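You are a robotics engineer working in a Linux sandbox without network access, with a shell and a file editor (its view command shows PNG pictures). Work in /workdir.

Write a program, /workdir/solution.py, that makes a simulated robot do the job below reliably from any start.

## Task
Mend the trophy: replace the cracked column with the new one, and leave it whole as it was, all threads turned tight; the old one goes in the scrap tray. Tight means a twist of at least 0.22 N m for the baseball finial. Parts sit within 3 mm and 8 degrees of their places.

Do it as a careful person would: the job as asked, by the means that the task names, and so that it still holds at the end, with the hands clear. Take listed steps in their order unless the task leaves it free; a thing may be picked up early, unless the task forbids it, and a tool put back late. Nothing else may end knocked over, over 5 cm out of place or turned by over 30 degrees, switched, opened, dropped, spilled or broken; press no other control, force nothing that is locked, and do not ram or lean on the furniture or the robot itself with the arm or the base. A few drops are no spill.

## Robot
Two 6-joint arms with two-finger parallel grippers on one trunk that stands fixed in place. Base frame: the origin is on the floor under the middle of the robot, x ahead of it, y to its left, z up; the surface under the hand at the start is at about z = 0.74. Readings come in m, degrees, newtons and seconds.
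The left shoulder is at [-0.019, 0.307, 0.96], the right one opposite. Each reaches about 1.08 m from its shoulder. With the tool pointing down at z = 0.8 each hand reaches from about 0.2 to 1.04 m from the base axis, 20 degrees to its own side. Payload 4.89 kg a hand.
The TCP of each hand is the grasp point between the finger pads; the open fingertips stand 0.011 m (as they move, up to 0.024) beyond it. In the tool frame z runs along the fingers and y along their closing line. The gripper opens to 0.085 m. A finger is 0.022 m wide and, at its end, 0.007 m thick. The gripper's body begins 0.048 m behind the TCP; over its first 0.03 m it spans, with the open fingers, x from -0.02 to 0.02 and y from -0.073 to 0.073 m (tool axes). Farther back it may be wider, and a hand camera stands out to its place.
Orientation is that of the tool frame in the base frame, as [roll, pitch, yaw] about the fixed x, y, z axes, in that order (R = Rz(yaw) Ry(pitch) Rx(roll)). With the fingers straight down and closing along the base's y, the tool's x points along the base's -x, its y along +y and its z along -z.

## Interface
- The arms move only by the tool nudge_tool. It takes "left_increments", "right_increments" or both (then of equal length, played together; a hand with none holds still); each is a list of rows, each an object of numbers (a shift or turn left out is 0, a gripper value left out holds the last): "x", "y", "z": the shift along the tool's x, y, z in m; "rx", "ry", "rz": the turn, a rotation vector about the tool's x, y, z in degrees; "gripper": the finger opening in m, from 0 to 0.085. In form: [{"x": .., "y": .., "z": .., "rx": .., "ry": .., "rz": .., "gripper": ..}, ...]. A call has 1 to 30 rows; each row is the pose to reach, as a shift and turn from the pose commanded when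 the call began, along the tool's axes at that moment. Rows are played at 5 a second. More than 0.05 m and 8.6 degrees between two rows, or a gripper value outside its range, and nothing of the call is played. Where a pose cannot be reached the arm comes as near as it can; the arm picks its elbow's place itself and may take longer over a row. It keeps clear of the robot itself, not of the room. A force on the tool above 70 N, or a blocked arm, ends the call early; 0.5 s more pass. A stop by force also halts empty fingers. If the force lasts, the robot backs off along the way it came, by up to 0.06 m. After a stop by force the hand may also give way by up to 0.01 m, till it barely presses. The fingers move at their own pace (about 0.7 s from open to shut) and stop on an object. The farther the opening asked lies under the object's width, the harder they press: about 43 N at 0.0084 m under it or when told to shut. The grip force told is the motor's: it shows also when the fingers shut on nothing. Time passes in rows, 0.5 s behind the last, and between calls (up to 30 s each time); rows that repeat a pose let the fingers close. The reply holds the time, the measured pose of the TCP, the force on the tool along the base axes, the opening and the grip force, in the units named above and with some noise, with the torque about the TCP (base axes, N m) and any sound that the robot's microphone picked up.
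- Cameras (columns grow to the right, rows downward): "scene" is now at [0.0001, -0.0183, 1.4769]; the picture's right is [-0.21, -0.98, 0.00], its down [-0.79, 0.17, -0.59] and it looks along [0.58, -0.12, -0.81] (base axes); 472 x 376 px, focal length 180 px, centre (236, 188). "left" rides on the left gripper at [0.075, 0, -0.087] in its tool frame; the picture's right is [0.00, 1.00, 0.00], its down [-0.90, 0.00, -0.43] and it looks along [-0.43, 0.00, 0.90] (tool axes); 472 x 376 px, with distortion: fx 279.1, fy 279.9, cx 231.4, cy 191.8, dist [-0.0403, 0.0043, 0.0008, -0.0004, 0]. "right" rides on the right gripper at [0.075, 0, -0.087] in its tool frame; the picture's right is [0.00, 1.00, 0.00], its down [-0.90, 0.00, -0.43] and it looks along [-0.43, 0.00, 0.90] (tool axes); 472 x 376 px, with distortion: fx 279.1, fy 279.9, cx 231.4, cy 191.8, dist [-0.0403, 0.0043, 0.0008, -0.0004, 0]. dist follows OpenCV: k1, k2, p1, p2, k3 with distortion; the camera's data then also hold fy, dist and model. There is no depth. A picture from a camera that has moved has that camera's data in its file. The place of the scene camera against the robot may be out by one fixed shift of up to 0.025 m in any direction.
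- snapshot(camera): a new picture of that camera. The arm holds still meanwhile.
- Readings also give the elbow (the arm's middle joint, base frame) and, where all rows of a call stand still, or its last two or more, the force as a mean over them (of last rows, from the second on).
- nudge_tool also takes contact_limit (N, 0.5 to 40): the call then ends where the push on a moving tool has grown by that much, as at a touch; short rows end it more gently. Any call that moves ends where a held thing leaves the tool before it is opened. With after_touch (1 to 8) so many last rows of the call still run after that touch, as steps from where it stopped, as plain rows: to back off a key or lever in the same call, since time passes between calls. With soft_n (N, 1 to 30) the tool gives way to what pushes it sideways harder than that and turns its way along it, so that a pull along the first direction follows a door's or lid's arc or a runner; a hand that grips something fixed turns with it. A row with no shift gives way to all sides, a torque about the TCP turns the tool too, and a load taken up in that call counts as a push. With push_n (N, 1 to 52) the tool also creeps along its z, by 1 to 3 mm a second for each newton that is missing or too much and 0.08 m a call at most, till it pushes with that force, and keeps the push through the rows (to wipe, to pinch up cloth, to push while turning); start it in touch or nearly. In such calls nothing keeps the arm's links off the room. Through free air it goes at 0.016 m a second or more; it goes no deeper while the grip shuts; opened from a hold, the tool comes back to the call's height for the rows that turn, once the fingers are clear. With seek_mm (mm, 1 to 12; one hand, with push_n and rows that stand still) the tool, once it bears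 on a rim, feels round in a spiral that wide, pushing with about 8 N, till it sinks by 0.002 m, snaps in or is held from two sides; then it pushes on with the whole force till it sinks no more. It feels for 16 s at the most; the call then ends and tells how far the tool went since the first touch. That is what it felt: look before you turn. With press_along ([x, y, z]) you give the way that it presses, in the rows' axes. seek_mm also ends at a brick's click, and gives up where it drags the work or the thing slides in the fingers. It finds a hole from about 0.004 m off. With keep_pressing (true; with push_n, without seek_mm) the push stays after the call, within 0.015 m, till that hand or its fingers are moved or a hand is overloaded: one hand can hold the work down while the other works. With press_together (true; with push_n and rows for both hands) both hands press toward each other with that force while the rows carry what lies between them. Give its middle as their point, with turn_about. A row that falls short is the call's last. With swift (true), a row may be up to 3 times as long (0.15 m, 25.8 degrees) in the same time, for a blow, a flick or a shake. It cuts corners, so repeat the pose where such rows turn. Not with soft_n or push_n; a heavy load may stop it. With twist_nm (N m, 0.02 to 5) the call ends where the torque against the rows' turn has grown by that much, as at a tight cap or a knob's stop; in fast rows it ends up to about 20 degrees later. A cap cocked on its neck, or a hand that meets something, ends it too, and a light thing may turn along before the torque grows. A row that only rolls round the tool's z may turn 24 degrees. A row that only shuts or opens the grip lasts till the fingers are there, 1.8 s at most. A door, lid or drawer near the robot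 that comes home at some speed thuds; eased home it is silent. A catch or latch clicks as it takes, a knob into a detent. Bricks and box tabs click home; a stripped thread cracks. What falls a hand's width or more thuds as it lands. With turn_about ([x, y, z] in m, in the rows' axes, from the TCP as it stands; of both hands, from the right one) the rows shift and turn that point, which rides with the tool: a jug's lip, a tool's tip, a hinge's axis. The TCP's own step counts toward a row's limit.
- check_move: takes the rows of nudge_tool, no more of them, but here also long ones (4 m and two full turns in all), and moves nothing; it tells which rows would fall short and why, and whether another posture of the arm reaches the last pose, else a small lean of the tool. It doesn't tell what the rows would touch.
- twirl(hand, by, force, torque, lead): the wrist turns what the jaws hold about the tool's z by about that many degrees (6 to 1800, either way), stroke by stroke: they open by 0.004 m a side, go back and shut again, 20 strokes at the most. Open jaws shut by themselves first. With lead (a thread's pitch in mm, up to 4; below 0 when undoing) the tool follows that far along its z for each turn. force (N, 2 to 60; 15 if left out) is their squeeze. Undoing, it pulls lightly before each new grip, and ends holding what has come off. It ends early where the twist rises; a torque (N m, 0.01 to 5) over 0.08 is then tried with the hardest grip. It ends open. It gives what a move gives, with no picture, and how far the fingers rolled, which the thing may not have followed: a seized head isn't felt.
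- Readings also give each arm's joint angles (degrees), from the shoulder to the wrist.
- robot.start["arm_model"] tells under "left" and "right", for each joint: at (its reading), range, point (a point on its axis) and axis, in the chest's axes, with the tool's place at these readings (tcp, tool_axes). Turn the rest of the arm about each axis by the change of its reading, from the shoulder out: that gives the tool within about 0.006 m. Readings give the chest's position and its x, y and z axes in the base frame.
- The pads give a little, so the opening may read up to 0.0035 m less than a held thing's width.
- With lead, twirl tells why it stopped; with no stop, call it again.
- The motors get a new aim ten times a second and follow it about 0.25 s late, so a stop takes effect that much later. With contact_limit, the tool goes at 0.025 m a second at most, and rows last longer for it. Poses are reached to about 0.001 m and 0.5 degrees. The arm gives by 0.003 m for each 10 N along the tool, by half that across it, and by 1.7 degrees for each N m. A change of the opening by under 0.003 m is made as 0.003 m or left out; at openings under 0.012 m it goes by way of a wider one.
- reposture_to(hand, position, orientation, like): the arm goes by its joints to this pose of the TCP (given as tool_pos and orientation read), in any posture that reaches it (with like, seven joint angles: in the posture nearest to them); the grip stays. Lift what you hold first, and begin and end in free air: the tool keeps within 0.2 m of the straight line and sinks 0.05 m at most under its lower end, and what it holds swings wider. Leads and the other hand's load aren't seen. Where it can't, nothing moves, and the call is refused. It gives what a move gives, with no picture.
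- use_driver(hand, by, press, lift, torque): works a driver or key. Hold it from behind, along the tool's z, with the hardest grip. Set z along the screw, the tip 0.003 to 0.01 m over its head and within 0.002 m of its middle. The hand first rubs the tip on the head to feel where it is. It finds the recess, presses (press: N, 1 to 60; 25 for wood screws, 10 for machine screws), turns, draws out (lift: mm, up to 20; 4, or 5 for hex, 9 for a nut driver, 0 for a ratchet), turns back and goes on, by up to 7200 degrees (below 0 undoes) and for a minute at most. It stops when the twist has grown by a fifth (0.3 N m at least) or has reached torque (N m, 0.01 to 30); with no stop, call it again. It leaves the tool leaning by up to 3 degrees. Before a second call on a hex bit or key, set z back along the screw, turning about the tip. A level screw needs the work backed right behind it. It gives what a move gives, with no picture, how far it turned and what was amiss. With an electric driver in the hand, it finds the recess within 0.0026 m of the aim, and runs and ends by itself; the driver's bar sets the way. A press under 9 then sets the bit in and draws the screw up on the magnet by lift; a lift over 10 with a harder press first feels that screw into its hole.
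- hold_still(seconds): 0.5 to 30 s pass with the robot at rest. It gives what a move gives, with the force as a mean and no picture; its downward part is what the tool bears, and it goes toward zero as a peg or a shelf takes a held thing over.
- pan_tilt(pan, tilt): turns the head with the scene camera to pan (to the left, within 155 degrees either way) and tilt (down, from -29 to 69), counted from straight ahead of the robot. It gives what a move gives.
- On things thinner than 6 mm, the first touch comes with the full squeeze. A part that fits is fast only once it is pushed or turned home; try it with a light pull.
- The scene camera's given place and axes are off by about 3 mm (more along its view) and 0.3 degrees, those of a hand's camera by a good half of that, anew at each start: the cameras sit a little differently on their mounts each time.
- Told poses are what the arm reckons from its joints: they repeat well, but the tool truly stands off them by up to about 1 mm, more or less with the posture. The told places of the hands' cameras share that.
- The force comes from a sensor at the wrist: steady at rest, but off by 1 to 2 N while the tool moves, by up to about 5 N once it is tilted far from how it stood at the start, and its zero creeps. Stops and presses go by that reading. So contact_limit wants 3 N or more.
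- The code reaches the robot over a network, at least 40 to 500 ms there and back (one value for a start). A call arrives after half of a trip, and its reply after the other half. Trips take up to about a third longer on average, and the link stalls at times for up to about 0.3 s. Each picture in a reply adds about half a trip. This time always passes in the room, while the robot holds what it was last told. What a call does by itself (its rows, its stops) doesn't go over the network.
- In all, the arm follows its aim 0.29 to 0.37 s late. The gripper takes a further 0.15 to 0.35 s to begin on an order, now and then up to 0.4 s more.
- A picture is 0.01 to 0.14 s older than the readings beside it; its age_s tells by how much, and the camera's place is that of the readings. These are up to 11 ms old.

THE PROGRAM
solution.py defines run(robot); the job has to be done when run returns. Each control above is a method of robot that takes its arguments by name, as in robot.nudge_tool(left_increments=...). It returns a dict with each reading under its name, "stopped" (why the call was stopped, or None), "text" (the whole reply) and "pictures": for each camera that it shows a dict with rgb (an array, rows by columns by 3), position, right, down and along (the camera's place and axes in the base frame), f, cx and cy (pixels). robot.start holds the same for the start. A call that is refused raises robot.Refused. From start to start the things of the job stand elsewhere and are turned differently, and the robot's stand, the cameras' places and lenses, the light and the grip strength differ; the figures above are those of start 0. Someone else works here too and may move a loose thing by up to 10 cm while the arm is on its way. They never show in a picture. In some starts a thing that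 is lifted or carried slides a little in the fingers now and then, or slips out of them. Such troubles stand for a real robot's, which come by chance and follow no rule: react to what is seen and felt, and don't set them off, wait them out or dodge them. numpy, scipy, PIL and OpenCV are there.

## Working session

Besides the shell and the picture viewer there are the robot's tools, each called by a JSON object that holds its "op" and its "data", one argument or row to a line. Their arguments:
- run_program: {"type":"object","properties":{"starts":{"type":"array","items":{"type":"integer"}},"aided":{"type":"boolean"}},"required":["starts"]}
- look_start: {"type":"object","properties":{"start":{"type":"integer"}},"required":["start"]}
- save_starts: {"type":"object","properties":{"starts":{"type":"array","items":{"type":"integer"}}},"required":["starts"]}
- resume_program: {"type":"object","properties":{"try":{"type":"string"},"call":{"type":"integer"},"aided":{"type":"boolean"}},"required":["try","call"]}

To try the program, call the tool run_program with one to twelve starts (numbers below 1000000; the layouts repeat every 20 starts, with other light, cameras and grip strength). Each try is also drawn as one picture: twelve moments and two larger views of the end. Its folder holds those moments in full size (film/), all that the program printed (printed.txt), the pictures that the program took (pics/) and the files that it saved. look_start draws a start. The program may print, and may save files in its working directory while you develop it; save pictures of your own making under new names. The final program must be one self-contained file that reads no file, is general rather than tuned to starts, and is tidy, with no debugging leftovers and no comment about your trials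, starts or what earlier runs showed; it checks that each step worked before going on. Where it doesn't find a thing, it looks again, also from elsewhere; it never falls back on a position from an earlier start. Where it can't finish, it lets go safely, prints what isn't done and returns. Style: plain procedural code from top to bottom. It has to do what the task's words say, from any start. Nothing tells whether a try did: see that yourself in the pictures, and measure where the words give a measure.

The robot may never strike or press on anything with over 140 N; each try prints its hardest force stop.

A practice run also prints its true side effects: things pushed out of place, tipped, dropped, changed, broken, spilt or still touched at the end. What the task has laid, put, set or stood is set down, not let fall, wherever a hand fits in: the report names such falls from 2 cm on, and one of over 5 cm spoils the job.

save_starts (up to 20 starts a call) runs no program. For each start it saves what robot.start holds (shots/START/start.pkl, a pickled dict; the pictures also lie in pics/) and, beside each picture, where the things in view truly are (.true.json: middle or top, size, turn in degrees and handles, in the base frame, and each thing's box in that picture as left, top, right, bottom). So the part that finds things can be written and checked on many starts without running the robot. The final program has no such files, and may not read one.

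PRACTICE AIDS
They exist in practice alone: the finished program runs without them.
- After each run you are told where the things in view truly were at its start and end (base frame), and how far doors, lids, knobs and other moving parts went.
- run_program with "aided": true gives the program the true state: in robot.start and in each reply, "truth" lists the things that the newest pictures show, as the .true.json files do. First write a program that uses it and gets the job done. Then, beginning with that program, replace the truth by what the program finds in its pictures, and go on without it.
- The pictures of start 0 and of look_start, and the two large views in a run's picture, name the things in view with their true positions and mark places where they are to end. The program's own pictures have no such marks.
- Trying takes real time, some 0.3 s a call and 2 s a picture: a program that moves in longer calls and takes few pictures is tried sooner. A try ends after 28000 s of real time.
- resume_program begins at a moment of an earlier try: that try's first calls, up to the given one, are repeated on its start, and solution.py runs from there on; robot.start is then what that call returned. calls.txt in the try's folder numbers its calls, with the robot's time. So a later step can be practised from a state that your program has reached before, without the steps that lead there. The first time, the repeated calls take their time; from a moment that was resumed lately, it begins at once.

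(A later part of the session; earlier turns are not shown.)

```bash
cd /workdir && cat src/10_head.py src/20_kin.py src/30_move.py
```

```text
"""Mends the trophy: takes it apart down to the cracked column, scraps that, and builds it up on the new one."""
from collections import Counter
from itertools import product
from types import SimpleNamespace

import cv2
import numpy as np
from scipy.spatial.transform import Rotation

TABLE = 0.74
UP = np.array([0.0, 0.0, 1.0])
ROD_TOP = 0.219
PITCH, THREAD = 0.00125, 0.008
BASE = np.array([0.13, 0.09, 0.032])
TOP = np.array([0.71, 1.28, 0.0])
TRAY = np.array([0.14, 0.17, 0.03])
TRAY_FLOOR = 0.004
LEAFLET = np.array([0.42, 0.193, 0.265])
LEANS = (-65.0, 45.0)  # how far the hand can lean near the table
APPROACH = 0.08
UNFIT = 1e5  # the cost of a pose that cannot be used

OLD, NEW, RING, DISC, RISER, URN, FINIAL = (
    "cracked column", "new column", "column ring", "marble disc", "cup riser", "urn", "finial")
WHOLE = [NEW, RING, DISC, RISER, URN, FINIAL]

# What is known of the robot and the table as the job goes on.
S = SimpleNamespace()


class Trouble(Exception):
    """A step did not work."""


# ---------------------------------------------------------------- the parts

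def wrap(angle, period=360.0):
    return (angle + period / 2) % period - period / 2


def flat(heading):
    a = np.radians(heading)
    return np.stack([np.cos(a), np.sin(a), 0 * a], -1)


def unit(v):
    return v / np.maximum(np.linalg.norm(v, axis=-1, keepdims=True), 1e-9)


def turned(yaw):
    return np.column_stack([flat(yaw), flat(yaw + 90), UP])


def bearing(v):
    return np.degrees(np.arctan2(v[..., 1], v[..., 0]))


def circle(radius, height, count=10):
    return radius * flat(np.arange(count) * 360.0 / count) + height * UP


def rectangle(length, width, height, count=5):
    t = np.linspace(-1, 1, count)
    sides = [(t, 0 * t + s) for s in (-1, 1)] + [(0 * t + s, t) for s in (-1, 1)]
    return np.vstack([np.stack([u * length / 2, v * width / 2, 0 * t + height], -1) for u, v in sides])


def lathe(colour, outline, seat=0, waist=0, hold=0, lean=0.0):
    """A round solid from its outline (radius, height), going up from the foot; lengths are given in mm.
    seat is the height of its foot in the trophy, waist the height at which it is widest. In the usual
    grip the fingers lean by lean and their lowest corner is at the height hold."""
    outline = np.array(outline, float) / 1000
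    outline = np.vstack([[0, outline[0, 1]], outline, [0, outline[-1, 1]]])
    step = np.diff(outline, axis=0)
    normal = unit(step[:, ::-1] * [1, -1])
    bend = np.degrees(np.arccos(np.clip((normal[1:] * normal[:-1]).sum(1), -1, 1)))
    rings, walls = [], []
    for i, (radius, height) in enumerate(outline[1:-1]):
        count = max(int(radius / 0.0004), 16)
        drawn = not 0.5 < bend[i] < 40  # sharp corners show as lines, and so do bands on a straight wall
        rings += [(radius, height, *normal[i], *normal[i + 1], drawn, 360.0 * k / count) for k in range(count)]
    for start, along, out in zip(outline, step, normal):
        count = int(np.linalg.norm(along) / 0.0025 + 0.7) if abs(out[0]) > 0.05 else 0
        walls += [(*(start + along * (k + 0.5) / count), *out, side) for k in range(count) for side in (-1, 1)]
    heights = np.linspace(outline[0, 1], outline[-1, 1], 100)
    radii = np.interp(np.clip(heights, heights[0] + 1e-6, heights[-1] - 1e-6), outline[:, 1], outline[:, 0])
    return SimpleNamespace(
        colour=colour, outline=outline, rings=np.array(rings).T, walls=np.array(walls).T, heights=heights,
        radii=radii, height=heights[-1], width=2 * radii.max(), two_faced=np.abs(radii - radii[::-1]).max() < 0.001,
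        seat=seat / 1000, waist=waist / 1000, hold=hold / 1000, lean=lean)


COLUMN = [(6.4, 0), (20, 0), (20.9, 1), (20.9, 3.9), (20.9, 8.1), (20.9, 61.9), (20.9, 66.1), (20.9, 69), (20, 70),
          (6.4, 70)]
BALL = [(17.6 * np.sin(a), 30.7 - 17.6 * np.cos(a)) for a in np.radians(np.linspace(28, 172, 12))]
SHAPES = {
    OLD: lathe("dark", COLUMN, seat=37, waist=35, hold=35, lean=35.0),
    NEW: lathe("blue", COLUMN, seat=37, waist=35, hold=35, lean=35.0),
    RING: lathe("gold", [(6.4, 0), (22, 0), (24.65, 2), (24.65, 10), (22, 12), (6.4, 12)],
                seat=107, waist=6, lean=27.0),
    DISC: lathe("white", [(6.4, 0), (27.3, 0), (28.9, 1.5), (28.9, 12.5), (27.3, 14), (6.4, 14)],
                seat=119, waist=7, lean=27.0),
    RISER: lathe("gold", [(6.4, 0), (19.8, 0), (19.8, 9), (10.8, 14), (10.8, 22.5), (14.9, 24), (14.9, 26), (6.4, 26)],
                 seat=133, waist=6, lean=27.0),
    URN: lathe("gold", [(6.4, 0), (15, 0), (14.5, 2), (12, 5.5), (18.5, 11), (24.7, 21), (28.3, 38), (20, 43.6),
                        (12, 47.2), (9, 48), (6.4, 48)], seat=159, waist=36, hold=21),
    FINIAL: lathe("gold", [(3, 0), (12.9, 0), (12.9, 9), (8.2, 12.3)] + BALL, seat=207, waist=30.7, hold=11),
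    "cup": lathe("gold", [(25.9, 32), (25.9, 34), (22.5, 37)]),
    "rod": lathe(None, [(2.9, 37), (2.9, 196), (2.9, 217.6), (1.9, 218.6)]),
}
# Points along the middle of the urn's two handles.
HANDLES = np.array([(side * r, 0, z) for side in (-1, 1) for r, z in
                    [(31, 34.5), (36, 35), (41, 33), (43, 29), (42.5, 24), (39, 19), (33, 15.5), (27, 14)]]) / 1000


def body(name, foot, axes=np.eye(3)):
    """A part somewhere: the middle of its underside, and its axes. The marble base has no round shape."""
    return SimpleNamespace(name=name, shape=SHAPES.get(name), foot=np.array(foot, float), axes=axes)


def middle(thing):
    return thing.foot + thing.axes[:, 2] * thing.shape.height / 2


def tilt(thing):
    return np.degrees(np.arctan2(np.hypot(*thing.axes[:2, 2]), thing.axes[2, 2]))


def underside(thing):
    """The height of a part's lowest point."""
    radii, heights = thing.shape.outline.T
    return thing.foot[2] + (heights * thing.axes[2, 2] - radii * np.hypot(*thing.axes[:2, 2])).min()


def seat(name):
    return np.array([*S.trophy[:2], TABLE + SHAPES[name].seat + S.unscrewed * (name == FINIAL)])


def trophy_bodies():
    axes = turned(S.trophy[2])
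    return [body("base", seat("rod"), axes)] + [body(name, seat(name), axes) for name in ["cup", "rod"] + S.stack]


# ---------------------------------------------------------------- the arm and the room it needs

FINGERS_DOWN = np.diag([-1.0, 1.0, -1.0])


def frame(pose):
    """Position and tool axes of a pose (x, y, z, heading, lean, bank). The fingers point down and lean
    toward the heading, with the camera behind them; bank tips their closing line out of the level."""
    pose = np.asarray(pose, float)
    angles = pose[..., [3, 5, 4]].reshape(-1, 3) * [1, 1, -1]
    axes = Rotation.from_euler("ZXY", angles, degrees=True).as_matrix() @ FINGERS_DOWN
    return pose[..., :3], axes.reshape(pose.shape[:-1] + (3, 3))


def pose_of(position, axes):
    heading, bank, lean = Rotation.from_matrix(axes @ FINGERS_DOWN).as_euler("ZXY", degrees=True).T
    return np.concatenate([position, np.stack([heading, -lean, bank], -1)], -1)


def finger_reach(width):
    """How far the fingertips stand beyond the TCP at an opening."""
    return np.sqrt(0.0571 ** 2 - (width / 2 - 0.0049) ** 2) - 0.032


def measure_arm(start):
    model = start["arm_model"]["right"]
    p = np.array(model["point"]) + start["chest position"]
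    tcp = np.array(model["tcp"]) + start["chest position"]
    n = np.array(model["axis"][1])
    return SimpleNamespace(
        base=p[0], upper=np.linalg.norm(np.cross(p[3] - p[1], n)), fore=np.linalg.norm(np.cross(p[4] - p[3], n)),
        side=(p[5] - p[0]) @ n, wrist=abs((p[6] - p[5]) @ model["axis"][5]), tool=abs((tcp - p[5]) @ model["axis"][6]))


def arm_at(poses):
    """For each pose: room left to the arm's own limits (m), the wrist's roll, and points of the arm."""
    arm = S.arm
    p, axes = frame(poses)
    hand = p - arm.tool * axes[..., 2]
    out = hand - arm.base
    radius = np.maximum(np.hypot(out[..., 0], out[..., 1]), arm.side + 1e-6)
    swing = bearing(out) - np.degrees(np.arcsin(arm.side / radius))
    ahead, side = flat(swing), flat(swing + 90)
    link = unit(np.cross(axes[..., 2], side))
    roll = np.degrees(np.arctan2(-(link * axes[..., 1]).sum(-1), -(link * axes[..., 0]).sum(-1)))
    wrist = hand - arm.wrist * link - arm.side * side
    reach = np.linalg.norm(wrist - arm.base, axis=-1)
    forward = ((wrist - arm.base) * ahead).sum(-1)
    rise = np.arctan2(wrist[..., 2] - arm.base[2], forward)
    rise = rise + np.arccos(np.clip((arm.upper ** 2 + reach ** 2 - arm.fore ** 2) / (2 * arm.upper * reach), -1, 1))
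    elbow = arm.base + arm.upper * (ahead * np.cos(rise)[..., None] + UP * np.sin(rise)[..., None])
    shoulder = arm.base + arm.side * side
    camera = p + axes @ np.array([0.08, 0.0, -0.1])
    left_arm = [np.linalg.norm(q[..., :2] - [0.06, 0.25], axis=-1) - 0.26 for q in (hand, hand - arm.wrist * link, camera)]
    room = np.min([reach - 0.195, arm.upper + arm.fore - 0.04 - reach, forward - 0.14,
                   np.linalg.norm(hand - shoulder, axis=-1) - 0.24,
                   np.linalg.norm(camera - shoulder, axis=-1) - 0.25, *left_arm], axis=0)
    points = np.stack([hand, hand - arm.wrist * link, wrist, wrist + 0.25 * (elbow - wrist)], -2)
    return room, -roll, points


def hand_spheres(opening):
    """Spheres (x, y, z, radius) in the tool frame that cover the gripper and its camera."""
    tip, half = finger_reach(opening), opening / 2
    side = [(x, half + 0.0035, tip - back, 0.0055) for x in (-0.007, 0.007) for back in (0.004, 0.013)]
    side += [(0, half + 0.006, tip - 0.026, 0.013), (0, half + 0.010, tip - 0.050, 0.020),
             (0, half / 2 + 0.032, -0.070, 0.022)]
    behind = [(0, 0, -0.07, 0.028), (0, 0, -0.11, 0.04), (0, 0, -0.15, 0.045), (0, 0, -0.195, 0.05),
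              (0.08, 0, -0.098, 0.028), (0.045, 0, -0.12, 0.025)]
    return np.array(side + [(x, -y, z, r) for x, y, z, r in side] + behind)


def load_spheres():
    """The same for the part in the hand."""
    thing = S.held
    points = [circle(radius, height, 8) for radius in (0.004, thing.shape.width / 2 - 0.005)
              for height in (0.006, thing.shape.height - 0.006)]
    points = thing.foot + np.vstack(points + [HANDLES] * (thing.name == URN)) @ thing.axes.T
    return np.column_stack([points, np.full(len(points), 0.006)])


def solid_distance(*gaps):
    """Distance to a solid, from the distances beyond its faces."""
    gaps = np.array(gaps)
    return np.linalg.norm(np.maximum(gaps, 0), axis=0) + np.minimum(gaps.max(0), 0)


def box_gaps(points, place, size):
    """Distances beyond the sides and the top of a box that stands on the table at (x, y, yaw)."""
    local = (points - [place[0], place[1], TABLE]) @ turned(place[2])
    return np.abs(local[..., 0]) - size[0] / 2, np.abs(local[..., 1]) - size[1] / 2, local[..., 2] - size[2]


def inland(points):
    """How far points lie inside the table's edge."""
    return -np.maximum(*box_gaps(points, S.table, TOP)[:2])


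def body_distance(points, thing):
    if thing.shape is None:
        return solid_distance(*box_gaps(points, S.trophy, BASE))
    x, y, z = np.moveaxis((points - thing.foot) @ thing.axes, -1, 0)
    half = thing.shape.height / 2
    gap = solid_distance(np.hypot(x, y) - thing.shape.width / 2, np.abs(z - half) - half)
    if thing.name == URN:
        gap = np.minimum(gap, solid_distance(np.abs(x) - 0.046, np.abs(y) - 0.005, np.abs(z - 0.025) - 0.014))
    return gap


def distance(points, ignore=()):
    """Distance from points to the nearest of the table, the things known on it, the walls behind it and
    to its right, and the robot's stand."""
    x, y, z = np.moveaxis(points, -1, 0)
    things = list(S.loose.values()) + ([] if S.trophy is None or "trophy" in ignore else trophy_bodies())
    gaps = [body_distance(points, thing) for thing in things if thing.name not in ignore]
    gaps += [z - TABLE + ("table" in ignore), solid_distance(x - 0.17, z - 0.81)]
    if S.table is not None:
        gaps += [S.table[0] + TOP[0] / 2 + 0.03 - x, y - S.table[1] + TOP[1] / 2 + 0.2]
    if S.leaflet is not None:
        back = flat(S.leaflet[2] + 90)
        foot = np.append(S.leaflet[:2], TABLE) - LEAFLET[1] / 2 * back
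        gaps.append(np.maximum(solid_distance(*box_gaps(points, S.leaflet, LEAFLET)),
                               (points - foot) @ unit(UP - 1.9 * back)))
    if S.tray is not None and "tray" not in ignore:
        along, across, above = box_gaps(points, S.tray, TRAY)
        gaps.append(solid_distance(np.abs(np.maximum(along, across) + 0.004) - 0.004, above))
    return np.min(gaps, axis=0)


def clearance(poses, opening, ignore=(), loaded=False):
    """For each pose: the least gap between the arm, with its load, and the things around it."""
    p, axes = frame(poses)
    spheres = np.vstack([hand_spheres(opening)] + ([load_spheres()] if loaded else []))
    points = p[..., None, :] + np.einsum("...ij,kj->...ki", axes, spheres[:, :3])
    gap = (distance(points, ignore) - spheres[:, 3]).min(-1)
    return np.minimum(gap, (distance(arm_at(poses)[2]) - 0.068).min(-1))


def near_mishap(poses):
    """For each pose: how near (0 to 1) it is to one in which something went wrong."""
    gaps = poses[..., None, :] - np.reshape(S.blocked, (-1, 6))
    far = np.hypot(np.linalg.norm(gaps[..., :3], axis=-1) / 0.08, np.linalg.norm(wrap(gaps[..., 3:]), axis=-1) / 60)
    return (1 - far).max(-1, initial=0)


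# ---------------------------------------------------------------- moving

def told_pose(hand="right"):
    turn = Rotation.from_euler("xyz", S.reply[hand + "_orientation"], degrees=True)
    return np.array(S.reply[hand + "_tool_pos"], float), turn.as_matrix()


def wrist_roll():
    return S.reply["right_joint angles"][6]


def row(shift=(0, 0, 0), turn=(0, 0, 0), opening=None):
    values = dict(zip(("x", "y", "z", "rx", "ry", "rz"), map(float, [*shift, *turn])))
    if opening is not None:
        values["gripper"] = float(opening)
    return values


def play(rows, **options):
    """Plays rows with the right hand, keeps track of its commanded pose and notices a part that has
    slipped out. Gives the stop, if any."""
    position, axes = S.aim
    try:
        S.reply = S.robot.nudge_tool(right_increments=rows, **options)
    except S.robot.Refused as refusal:
        raise Trouble(f"a move was refused ({refusal})")
    shift = axes @ [rows[-1][k] for k in ("x", "y", "z")]
    turn = Rotation.from_rotvec([rows[-1][k] for k in ("rx", "ry", "rz")], degrees=True)
    told, told_axes = told_pose()
    short = "out of reach" in S.reply["text"]
    if short:
        S.aim = told, told_axes
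    elif not S.reply["stopped"]:
        S.aim = position + shift, axes @ turn.as_matrix()
    elif turn.magnitude() < 1e-3 and np.linalg.norm(np.cross(told - position, unit(shift))) < 0.002:
        S.aim = position + unit(shift) * ((told - position) @ unit(shift)), axes
    else:
        S.aim = told, told_axes
    LOG_PLAY(rows, options)
    if S.held and S.reply["right_gripper_width"] < S.grip_width - 0.007:
        name, S.held = S.held.name, None
        raise Trouble(f"the {name} slipped out of the fingers")
    if short:
        raise Trouble("the arm fell short of a pose")
    return S.reply["stopped"]


def follow(poses, opening=None, **options):
    """Goes through poses, one a row."""
    for first in range(0, len(poses), 30):
        position, axes = S.aim
        rows = [row(axes.T @ (p - position), Rotation.from_matrix(axes.T @ a).as_rotvec(degrees=True), opening)
                for p, a in zip(*frame(poses[first:first + 30]))]
        if play(rows, **options):
            return S.reply["stopped"]
    return None


def shift_by(shift, step=0.02, **options):
    """A straight move along the base's axes."""
    local = S.aim[1].T @ shift
    count = int(np.clip(np.ceil(np.linalg.norm(local) / step), 1, 30))
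    return play([row(local * (i + 1) / count) for i in range(count)], **options)


def feel(shift, limit, slack=0.001):
    """A straight move that ends where the hand meets something. Gives the length of the way left."""
    way, goal, left = unit(shift), told_pose()[0] + shift, np.linalg.norm(shift)
    for _ in range(8):
        stopped = shift_by(left * way, 0.004, contact_limit=limit)
        before, left = left, (goal - told_pose()[0]) @ way
        if not stopped or left < slack or left > before - 0.001:
            break
    return left


def roll_by(angle, sink=0.0, step=23.5, **options):
    count = int(np.ceil(abs(angle) / step))
    return play([row((0, 0, sink * (i + 1) / count), (0, 0, angle * (i + 1) / count)) for i in range(count)], **options)


def trim(position):
    """Takes out what the arm missed of a position."""
    miss = position - told_pose()[0]
    if np.linalg.norm(miss) > 0.0005:
        shift_by(miss, 0.01)


def close_to(width):
    """Shuts the fingers on something of a known width; tells whether it is there."""
    play([row(opening=width - 0.012)] * 2)
    S.grip_width = S.reply["right_gripper_width"]
    return abs(S.grip_width - width + 0.002) < 0.005


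def open_to(opening):
    S.held = None
    play([row(opening=opening)])


def leg(a, b):
    """Poses from a to b, in steps that fit a row. A load is carried slowly."""
    level, upright = (0.015, 0.03) if S.held else (0.045, 0.045)
    count = np.ceil(max(np.linalg.norm((b - a)[:3] / [level, level, upright]),
                        np.linalg.norm((b - a)[3:]) * (1 + max(abs(a[5]), abs(b[5])) / 100) / 8, 1e-6))
    return a + np.outer(np.arange(1, count + 1) / count, b - a)


def route(goal, opening):
    """The best clear way to a pose: the quickest, and with a load also low and well over the table."""
    here, goal, loaded = pose_of(*S.aim), np.array(goal, float), bool(S.held)
    rolls, swings = arm_at(np.array([here, goal]))[1], bearing(np.array([here, goal])[:, :3] - S.arm.base)
    turn = swings[1] - swings[0] - rolls[1] + rolls[0]
    goal[3] = here[3] + turn + wrap(goal[3] - here[3] - turn)  # the way round that the wrist allows
    aside = flat(bearing(goal - here) + 90)
    outward = flat(bearing((here + goal)[:3] / 2 - S.arm.base))
    paths = [leg(here, goal)]
    for rise, share, bulge in product((0, 0.04, 0.08, 0.14, 0.2, 0.26, 0.34, 0.42), (0, 0.25, 0.5, 0.75, 1),
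                                      (0 * aside, 0.11 * aside, -0.11 * aside, 0.17 * outward)):
        first, second = np.maximum([here[2], goal[2]], min(here[2], goal[2]) + rise)
        between = here + share * (goal - here) + np.r_[bulge, 0, 0, 0]
        corners = [here] + [np.r_[p[:2], z, p[3:]] for p, z in
                            ((here, first), (between, first), (between, second), (goal, second), (goal, goal[2]))]
        legs = [leg(a, b) for a, b in zip(corners, corners[1:]) if np.abs(b - a).max() > 1e-6] or paths[:1]
        if max(first, second) < 1.32:
            paths.append(np.vstack([np.vstack([poses, poses[-1:]]) for poses in legs])[:-1])
    def effort(path):
        risk = path[:, 2] - TABLE + 2 * np.maximum(0.12 - inland(path[:, :3]), 0) if loaded else 0
        return (1 + 20 * risk + 20 * near_mishap(path)).sum()
    paths.sort(key=effort)
    ends = clearance(np.array([here, goal]), opening, loaded=loaded) - 0.002
    best, least = None, np.inf
    for path in paths:
        room, roll, _ = arm_at(path)
        gone, left = [np.linalg.norm(path[:, :3] - end[:3], axis=1) for end in (here, goal)]
        wanted = np.minimum(0.03, np.minimum(ends[0] + 0.2 * gone, ends[1] + 0.2 * left))
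        lack = max((wanted - clearance(path, opening, loaded=loaded)).max(), -0.012 - room.min(), 0)
        lack += (np.abs(np.diff(roll)) > 90).any()
        if lack < least - 0.002:
            best, least = path, lack
        if least < 0.002:
            break
    LOG("route", len(best), least)
    if least > 0.03:
        S.blocked.append(goal)
        raise Trouble("the arm has no clear way")
    return best


def travel(goal, opening=None):
    """Goes to a pose through free air."""
    if follow(route(goal, max(opening or 0, S.reply["right_gripper_width"])), opening):
        raise Trouble(f"the arm was stopped on its way ({S.reply['stopped']})")
    told, told_axes = told_pose()
    drift = Rotation.from_matrix(S.aim[1].T @ told_axes).as_rotvec()
    S.aim = S.aim[0] + 0.4 * (told - S.aim[0]), S.aim[1] @ Rotation.from_rotvec(0.4 * drift).as_matrix()


def shifted(poses, shift):
    return np.concatenate([poses[..., :3] + shift, poses[..., 3:]], -1)


def upright_pose(position, roll):
    """The pose with the fingers straight down and the wrist at a given roll."""
    return np.r_[position, arm_at(np.r_[position, 0, 0, 0])[1] - roll, 0, 0]


def choose(poses, ways, opening, ignore=(), cost=0.0):
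    """Which of some poses is the best to reach, each coming from a step along its way, and at what cost."""
    paths = np.array([shifted(poses, share * ways) for share in np.linspace(0, 1, 4)])
    room, roll, _ = arm_at(paths)
    room, roll = room.min(0), roll[0]
    gap = clearance(paths, opening, ("table", *ignore)).min(0)
    cost = (cost + 3000 * np.maximum(0.04 - gap, 0) + 30000 * np.maximum(0.01 - gap, 0)
            + 1000 * np.maximum(0.03 - room, 0) + 1e5 * np.maximum(-room, 0) + 0.1 * np.abs(roll)
            + 0.1 * np.abs(roll - wrist_roll()) + 400 * near_mishap(paths).max(0)
            + UNFIT * ((gap < 0.0005) | (room < -0.01) | (np.abs(roll) > 168)))
    return cost.argmin(), cost.min()
```

```bash
cd /workdir && cat src/40_see.py src/45_fit.py
```

```text
# ---------------------------------------------------------------- pictures

def project(view, points):
    """Pixels at which points of the base frame show."""
    local = (points - view.position) @ view.axes
    xy = local[..., :2] / np.maximum(local[..., 2:], 1e-3)
    x, y = xy[..., 0], xy[..., 1]
    k1, k2, p1, p2, k3 = view.dist
    r2 = np.minimum(x * x + y * y, 3.0)
    gain = 1 + r2 * (k1 + r2 * (k2 + r2 * k3))
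    bent = [x * gain + 2 * p1 * x * y + p2 * (r2 + 2 * x * x), y * gain + p1 * (r2 + 2 * y * y) + 2 * p2 * x * y]
    return np.stack(bent, -1) * view.focal + view.centre


def sample(image, pixels):
    shape = pixels.shape[:-1]
    count = int(np.prod(shape))
    at = np.zeros((-(-count // 512) * 512, 2), np.float32)
    at[:count] = np.clip(pixels.reshape(-1, 2), -9, 9999)
    values = cv2.remap(image, at.reshape(-1, 512, 2), None, cv2.INTER_LINEAR)
    return values.reshape((-1,) + image.shape[2:])[:count].reshape(shape + image.shape[2:])


def ramp(values, low, high):
    return np.clip((values - low) / (high - low), 0, 1).astype(np.float32)


def table_grid(step):
    """Points on the table's top; before its place is known, on the part that is always ahead of the robot."""
    low, high = ((0.3, -0.65), (0.8, 0.4)) if S.table is None else (S.table - TOP / 2, S.table + TOP / 2)
    x, y = np.meshgrid(np.arange(low[0], high[0], step), np.arange(low[1], high[1], step), indexing="ij")
    return np.stack([x, y, np.full_like(x, TABLE)], -1)


def remount(view, change):
    view.position = view.position + view.axes @ change[:3]
    view.axes = view.axes @ Rotation.from_rotvec(change[3:]).as_matrix()


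def camera_of(picture):
    axes = np.array([picture["right"], picture["down"], picture["along"]], float).T
    return np.array(picture["position"], float), Rotation.from_matrix(axes).as_matrix()


def make_view(picture, camera):
    """A picture with its camera, and with maps of the colours as judged against the table's colour."""
    position, axes = camera_of(picture)
    view = SimpleNamespace(
        position=position, axes=axes, focal=np.array([picture["f"], picture.get("fy", picture["f"])]),
        centre=np.array([picture["cx"], picture["cy"]]), dist=np.array(picture.get("dist", np.zeros(5)), float),
        size=np.array(picture["rgb"].shape[1::-1]), tool=None)
    if camera == "right":
        tool_axes = axes @ S.camera[1].T
        view.tool, view.opening = (position - tool_axes @ S.camera[0], tool_axes), S.reply["right_gripper_width"]
        remount(view, S.mounting)
    blurred = cv2.GaussianBlur(picture["rgb"].astype(np.float32), (0, 0), 0.8)
    r, g, b = np.moveaxis(blurred, -1, 0)
    view.smooth = np.dstack([blurred.mean(-1), 0.8 * (r - b), r - g])
    r, g, b = np.moveaxis(np.log(blurred + 8), -1, 0)
    tones = np.dstack([r - b, r - g, (r + g + b) / 3])
    if camera not in S.table_tone:
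        top = table_grid(0.015)
        top = top if S.table is None else top[(distance(top, ["table"]) > 0.08) & (inland(top) > 0.06)]
        seen = sample(tones, project(view, top)).reshape(-1, 3)
        seen = seen[seen[:, 2] > 0] if seen.any() else tones.reshape(-1, 3)
        S.table_tone[camera] = np.median(seen[seen[:, 2] > np.percentile(seen[:, 2], 80) - 0.5], axis=0)
    warm, rosy, light = np.moveaxis(tones - S.table_tone[camera], -1, 0)
    red = ramp(rosy - 0.5 * warm, 0.15, 0.35) * ramp(warm, 0.1, 0.3)
    gold = ramp(warm, 0.2, 0.5) * (1 - red)
    view.maps = {
        "red": red,
        "gold": gold,
        "blue": ramp(-warm, 0.35, 0.7),
        "dark": ramp(-light - 0.8 * warm - 0.3 * rosy, 0.45, 0.75) * (1 - gold),
        "white": ramp(-warm, 0.03, 0.15) * ramp(warm, -0.55, -0.35) * ramp(light, -0.8, -0.5),
        "table": ramp(-np.abs(warm), -0.16, -0.10) * ramp(-np.abs(rosy), -0.10, -0.06) * ramp(light, -0.7, -0.5)}
    return view


def look(camera="right"):
    reply = S.robot.snapshot(camera=camera)
    LOG_LOOK(camera, reply)
    return make_view(reply["pictures"][camera], camera)


def match(view, template, xs, ys, yaws):
    """The place (x, y, yaw) where a template of coloured points fits best, and how well."""
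    x, y = np.meshgrid(xs, ys, indexing="ij")
    origins = np.stack([x, y, np.full_like(x, TABLE)], -1).reshape(-1, 1, 3)
    best = None, -np.inf
    for yaw in yaws:
        score = sum(weight * sample(view.maps[colour], project(view, origins + points @ turned(yaw).T)).mean(-1)
                    for colour, weight, points in template)
        if score.max() > best[1]:
            best = np.append(origins[score.argmax(), 0, :2], yaw), score.max()
    return best


def match_near(view, template, place, radius, turn):
    steps = np.linspace(-1, 1, 9)
    return match(view, template, place[0] + radius * steps, place[1] + radius * steps,
                 place[2] + turn * steps if turn else place[2:])


def find_leaflet(view):
    def rim(margin):
        low = [(u, margin) for u in np.linspace(-0.19, 0.19, 11)]
        sides = [(s * (LEAFLET[0] / 2 - margin), v) for s in (-1, 1) for v in np.linspace(0.02, 0.12, 4)]
        u, v = np.array(low + sides).T
        return np.stack([u, -LEAFLET[1] / 2 + 0.59 * v, 0.81 * v], -1)
    def template(margin):
        return [("white", 1, rim(margin)), ("table", 0.5, rim(-margin)), ("white", -0.5, rim(-margin))]
    place, _ = match(view, template(0.025), np.arange(0.45, 1.05, 0.02), np.arange(-0.7, 0.5, 0.025),
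                     np.arange(-135, -44, 9))
    place, _ = match_near(view, template(0.012), place, 0.03, 9)
    place, score = match_near(view, template(0.006), place, 0.012, 4)
    return place if score > 0.6 else None


def find_tray(view):
    def template(margin):
        inner, outer = [rectangle(*(TRAY[:2] + 2 * m), 0.02) for m in (-margin, margin)]
        return [("red", 1, inner), ("red", -1, outer)]
    grid = table_grid(0.02)
    redness = cv2.blur(sample(view.maps["red"], project(view, grid + 0.02 * UP)), (6, 6))
    x, y, _ = grid.reshape(-1, 3)[redness.argmax()]
    results = []
    for yaw in (0.0, 45.0, 90.0, 135.0):
        place = x, y, yaw
        for margin, radius, turn in ((0.02, 0.04, 20), (0.01, 0.016, 12), (0.006, 0.006, 6)):
            place, score = match_near(view, template(margin), place, radius, turn)
        results.append((score, place))
    score, place = max(results, key=lambda result: result[0])
    return place if score > 0.5 else None


def find_trophy(view):
    upper = np.vstack([circle(0.012, h, 4) for h in (0.18, 0.195, 0.215, 0.238)])
    slab = np.vstack([circle(0.035, BASE[2], 6), circle(0.045, BASE[2], 6)])
    template = [("gold", 1, upper), ("white", 0.7, slab), ("dark", 0.3, circle(0.01, 0.07, 4)),
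                ("gold", -0.5, circle(0.06, 0.235, 8))]
    place, _ = match(view, template, np.arange(0.25, 0.9, 0.012), np.arange(-0.7, 0.5, 0.012), [0.0])
    def outline(margin):
        inner, outer = [rectangle(*(BASE[:2] + 2 * m), 0.025, 7) for m in (-margin, margin)]
        return template + [("white", 1.5, inner), ("white", -1.5, outer)]
    place, _ = match_near(view, outline(0.012), place, 0.016, 80)
    place, _ = match_near(view, outline(0.008), place, 0.008, 16)
    return place if match_near(view, template, place, 0.0, 0)[1] > 0.9 else None


def find_table(view):
    """The place of the table's top, by its near and left edges."""
    def template(margin):
        near = np.array([(-TOP[0] / 2, y, 0) for y in np.linspace(-0.3, 0.6, 24)])
        left = np.array([(x, TOP[1] / 2, 0) for x in np.linspace(-0.32, -0.02, 12)])
        return [("table", side, edge + side * margin * flat(inward))
                for edge, inward in ((near, 0), (left, -90)) for side in (1, -1)]
    place, _ = match(view, template(0.02), np.arange(0.45, 0.8, 0.015), np.arange(-0.45, 0.2, 0.015), [0.0])
    place, score = match_near(view, template(0.008), place, 0.02, 0)
    return place if score > 0.8 else None


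# ---------------------------------------------------------------- fitting the parts' shapes to pictures

def lathe_lines(shape, eye):
    """Points on the outline and creases of a round solid seen from a point of its own frame:
    places, tangents, outward directions and whether they are on the outline."""
    far = np.hypot(eye[0], eye[1])
    r, z, nr1, nz1, nr2, nz2, drawn, angle = shape.rings
    toward = far * np.cos(np.radians(angle - bearing(eye))) - r
    faces1, faces2 = nr1 * toward + nz1 * (eye[2] - z) > 0, nr2 * toward + nz2 * (eye[2] - z) > 0
    keep = (faces1 != faces2) | (faces1 & (drawn > 0))
    out = flat(angle)
    rings = [r[:, None] * out + z[:, None] * UP, flat(angle + 90),
             (nr1 + nr2)[:, None] * out + (nz1 + nz2)[:, None] * UP, (faces1 != faces2) & (r > 0.007)]
    r, z, nr, nz, side = shape.walls
    cosine = (r - nz * (eye[2] - z) / nr) / max(far, 1e-6)
    out = flat(bearing(eye) + side * np.degrees(np.arccos(np.clip(cosine, -1, 1))))
    walls = [r[:, None] * out + z[:, None] * UP, nr[:, None] * UP - nz[:, None] * out,
             nr[:, None] * out + nz[:, None] * UP, r > 0]
    return [np.concatenate([a[keep], b[np.abs(cosine) < 1]]) for a, b in zip(rings, walls)]


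def base_lines(eye):
    """The same for the marble base: the edges of its top."""
    points = rectangle(*BASE, 22)
    out = np.repeat([[0, -1, 0], [0, 1, 0], [-1, 0, 0], [1, 0, 0]], 22, axis=0).astype(float)
    return points, np.cross(UP, out), out + UP, ((eye - points) * out).sum(1) < 0


def covered(points, eye, bodies):
    """Which points lie behind one of the bodies."""
    ray = unit(eye - points)
    hidden = np.zeros(len(points), bool)
    for thing in bodies:
        shape = thing.shape
        heights, radius = ([0, BASE[2]], 0.08) if shape is None else (shape.heights, shape.width / 2)
        size = np.hypot(radius, np.ptp(heights) / 2)
        start, way = (points - thing.foot) @ thing.axes, ray @ thing.axes
        centre = np.mean(heights) * UP - start
        nearest = (centre * way).sum(1)
        near = (centre ** 2).sum(1) - nearest ** 2 < size ** 2
        along = nearest[near, None] + np.linspace(-size, size, 36)
        x, y, z = np.moveaxis(start[near, None] + along[..., None] * way[near, None], -1, 0)
        if shape is None:
            depth = np.minimum(BASE[0] / 2 - np.abs(x), BASE[1] / 2 - np.abs(y))
        else:
            depth = np.interp(z, heights, shape.radii) - np.hypot(x, y)
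        hidden[near] |= ((depth > 0.0005) & (z > heights[0]) & (z < heights[-1]) & (along > 0.001)).any(1)
    return hidden


def shown(view, points, bodies):
    """Which points are in the picture and hidden neither by bodies nor by the fingers."""
    seen = (np.abs(project(view, points) / view.size - 0.5) < 0.49).all(-1)
    seen &= (points - view.position) @ view.axes[:, 2] > 0.03
    if view.tool is not None:
        eye, local = [(p - view.tool[0]) @ view.tool[1] for p in (view.position, points)]
        tip = finger_reach(view.opening)
        for x in (0.011, 0.0, -0.011):
            share = (x - eye[0]) / np.minimum(local[:, 0] - eye[0], -1e-6)
            cross = eye + share[:, None] * (local - eye)
            inward = np.abs(cross[:, 1]) - view.opening / 2
            seen &= ~((share < 1) & (cross[:, 2] < tip + 0.001) & (inward > 0.0005)
                      & (inward < 0.009 + 0.6 * (tip - cross[:, 2])))
    seen[seen] = ~covered(points[seen], view.position, bodies)
    return seen


def lines(view, bodies, others):
    """The bodies' lines that a picture should show: places, one pixel's step across them,
    and for each point of an outline the body's number (else -1)."""
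    found = []
    for number, thing in enumerate(bodies):
        eye = (view.position - thing.foot) @ thing.axes
        points, tangents, outward, outline = base_lines(eye) if thing.shape is None else lathe_lines(thing.shape, eye)
        across = unit(np.cross(tangents, points - eye))
        across *= np.sign((across * outward).sum(1, keepdims=True) + 1e-12)
        found.append(np.column_stack([thing.foot + points @ thing.axes.T, across @ thing.axes.T,
                                      np.where(outline, number, -1)]))
    found = np.vstack(found)
    found = found[shown(view, found[:, :3], [*bodies, *others])]
    scale = (found[:, :3] - view.position) @ view.axes[:, 2] / view.focal[0]
    return found[:, :3], found[:, 3:6] * scale[:, None], found[:, 6].astype(int)


def edges(view, points, across, reach):
    """For each point: how far (px) across its line the strongest edge lies, and its strength (0 to 1)."""
    steps = np.arange(-reach - 0.75, reach + 0.76, 0.25)
    colours = sample(view.smooth, project(view, points[:, None] + steps[:, None] * across[:, None]))
    slope = np.linalg.norm(colours[:, 4:] - colours[:, :-4], axis=-1)
    peaks = np.where((slope[:, 1:-1] >= slope[:, 2:]) & (slope[:, 1:-1] > slope[:, :-2]), slope[:, 1:-1], 0)
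    steps = steps[3:-3]
    best = (peaks * (1 - 0.6 * (steps / reach) ** 2)).argmax(1)
    rows = np.arange(len(points))
    before, peak, after = slope[rows, best], peaks[rows, best], slope[rows, best + 2]
    fine = np.clip(0.125 * (after - before) / np.maximum(2 * peak - before - after, 1e-6), -0.15, 0.15)
    return steps[best] + fine, ramp(peak / (colours[rows, best + 3, 0] + 30), 0.012, 0.05)


def move_bodies(bodies, shift, turn=(0, 0, 0), pivot=0.0):
    matrix = Rotation.from_rotvec(turn).as_matrix()
    return [body(thing.name, pivot + matrix @ (thing.foot - pivot) + shift, matrix @ thing.axes) for thing in bodies]


def agreement(view, bodies, others, shifts=np.zeros((1, 3)), blur=0.0):
    """For each shift of the bodies: the contrast across their lines, how much of their own colour
    lies just inside their outline, and how much just outside (each 0 to 1)."""
    points, across, owner = lines(view, bodies, others)
    pick = slice(None, None, len(points) // 200 + 1)
    points, across, owner = points[pick], across[pick], owner[pick]
    colours = np.array([thing.shape.colour if thing.shape else "white" for thing in bodies] + [None])[owner]
    if len(points) < 40 or not colours.any():
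        return np.zeros((3, len(shifts)))
    across = across * max(2.0, blur / np.linalg.norm(across, axis=1).mean())
    inner, outer = [project(view, shifts[:, None] + points + side * across) for side in (-1, 1)]
    first, second = sample(view.smooth, inner), sample(view.smooth, outer)
    contrast = ramp(np.linalg.norm(first - second, axis=-1) / (first[..., 0] + 30), 0.02, 0.2)
    within, beyond = [np.hstack([sample(view.maps[c], side[:, colours == c]) for c in set(colours) - {None}])
                      for side in (inner, outer)]
    return np.array([contrast.mean(1), within.mean(1), beyond.mean(1)])


def slide(views, bodies, others, radius, plane=np.eye(3)[:2]):
    """The bodies, shifted within a plane to where they agree best with the pictures, and how well."""
    count = 2 * int(min(radius / 0.0015, 10)) + 1
    shifts = np.array(list(product(np.linspace(-radius, radius, count), repeat=2))) @ plane
    scores = np.mean([[1, 1, -1] @ agreement(view, bodies, others, shifts, 1.3 * radius / count) for view in views], 0)
    best = (scores - 0.05 * (shifts ** 2).sum(1) / radius ** 2).argmax()
    return move_bodies(bodies, shifts[best]), scores[best]


def fit(views, bodies, others, play, axes=np.eye(3), camera_play=np.zeros(6)):
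    """Moves bodies as one until their lines lie on the edges in the pictures. play tells how freely they may
    shift along and turn about the axes. With camera_play the hand camera's mounting is corrected too.
    Gives the bodies and the share of their lines that was found."""
    stiffness = (np.r_[play, camera_play] + 1e-7) ** -2
    pivot = np.mean([thing.foot if thing.shape is None else middle(thing) for thing in bodies], axis=0)
    total, share = np.zeros(12), 0.0
    for reach in (12, 10, 8, 6, 5) * bool(np.any(camera_play)) + (4, 3, 2.5, 2, 1.5, 1.5):
        normal, pull, hits = np.diag(stiffness), -total * stiffness, []
        for view in views:
            points, across, _ = lines(view, bodies, others)
            if len(points) < 40:
                continue
            miss, strength = edges(view, points, across, reach)
            rate = across / (across ** 2).sum(1, keepdims=True)
            jacobian = np.column_stack([rate @ axes, np.cross(points - pivot, rate) @ axes, -rate @ view.axes,
                                        -np.cross(points - view.position, rate) @ view.axes])
            weight = strength * np.maximum(1 - (miss / (reach + 0.2)) ** 2, 0) ** 2
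            normal += jacobian.T @ (jacobian * weight[:, None])
            pull += jacobian.T @ (miss * weight)
            hits.append(strength * (np.abs(miss) < 1.0))
        if not hits:
            return bodies, 0.0
        step = np.linalg.solve(normal, pull)
        total, share = total + step, np.concatenate(hits).mean()
        bodies, pivot = move_bodies(bodies, axes @ step[:3], axes @ step[3:6], pivot), pivot + axes @ step[:3]
        if np.any(camera_play):
            S.mounting = S.mounting + step[6:]
            for view in views:
                remount(view, step[6:])
    return bodies, share


def best_fit(views, bodies, others, play, axes, *rounds):
    """Like fit, but begun from many places: each round lists (shift, turn) from the best fit so far."""
    best = bodies, 0.0
    for jumps in rounds:
        starts = [move_bodies(best[0], shift, turn, middle(best[0][-1])) for shift, turn in jumps]
        best = max([best] + [fit(views, start, others, play, axes) for start in starts], key=lambda result: result[1])
    return best
```

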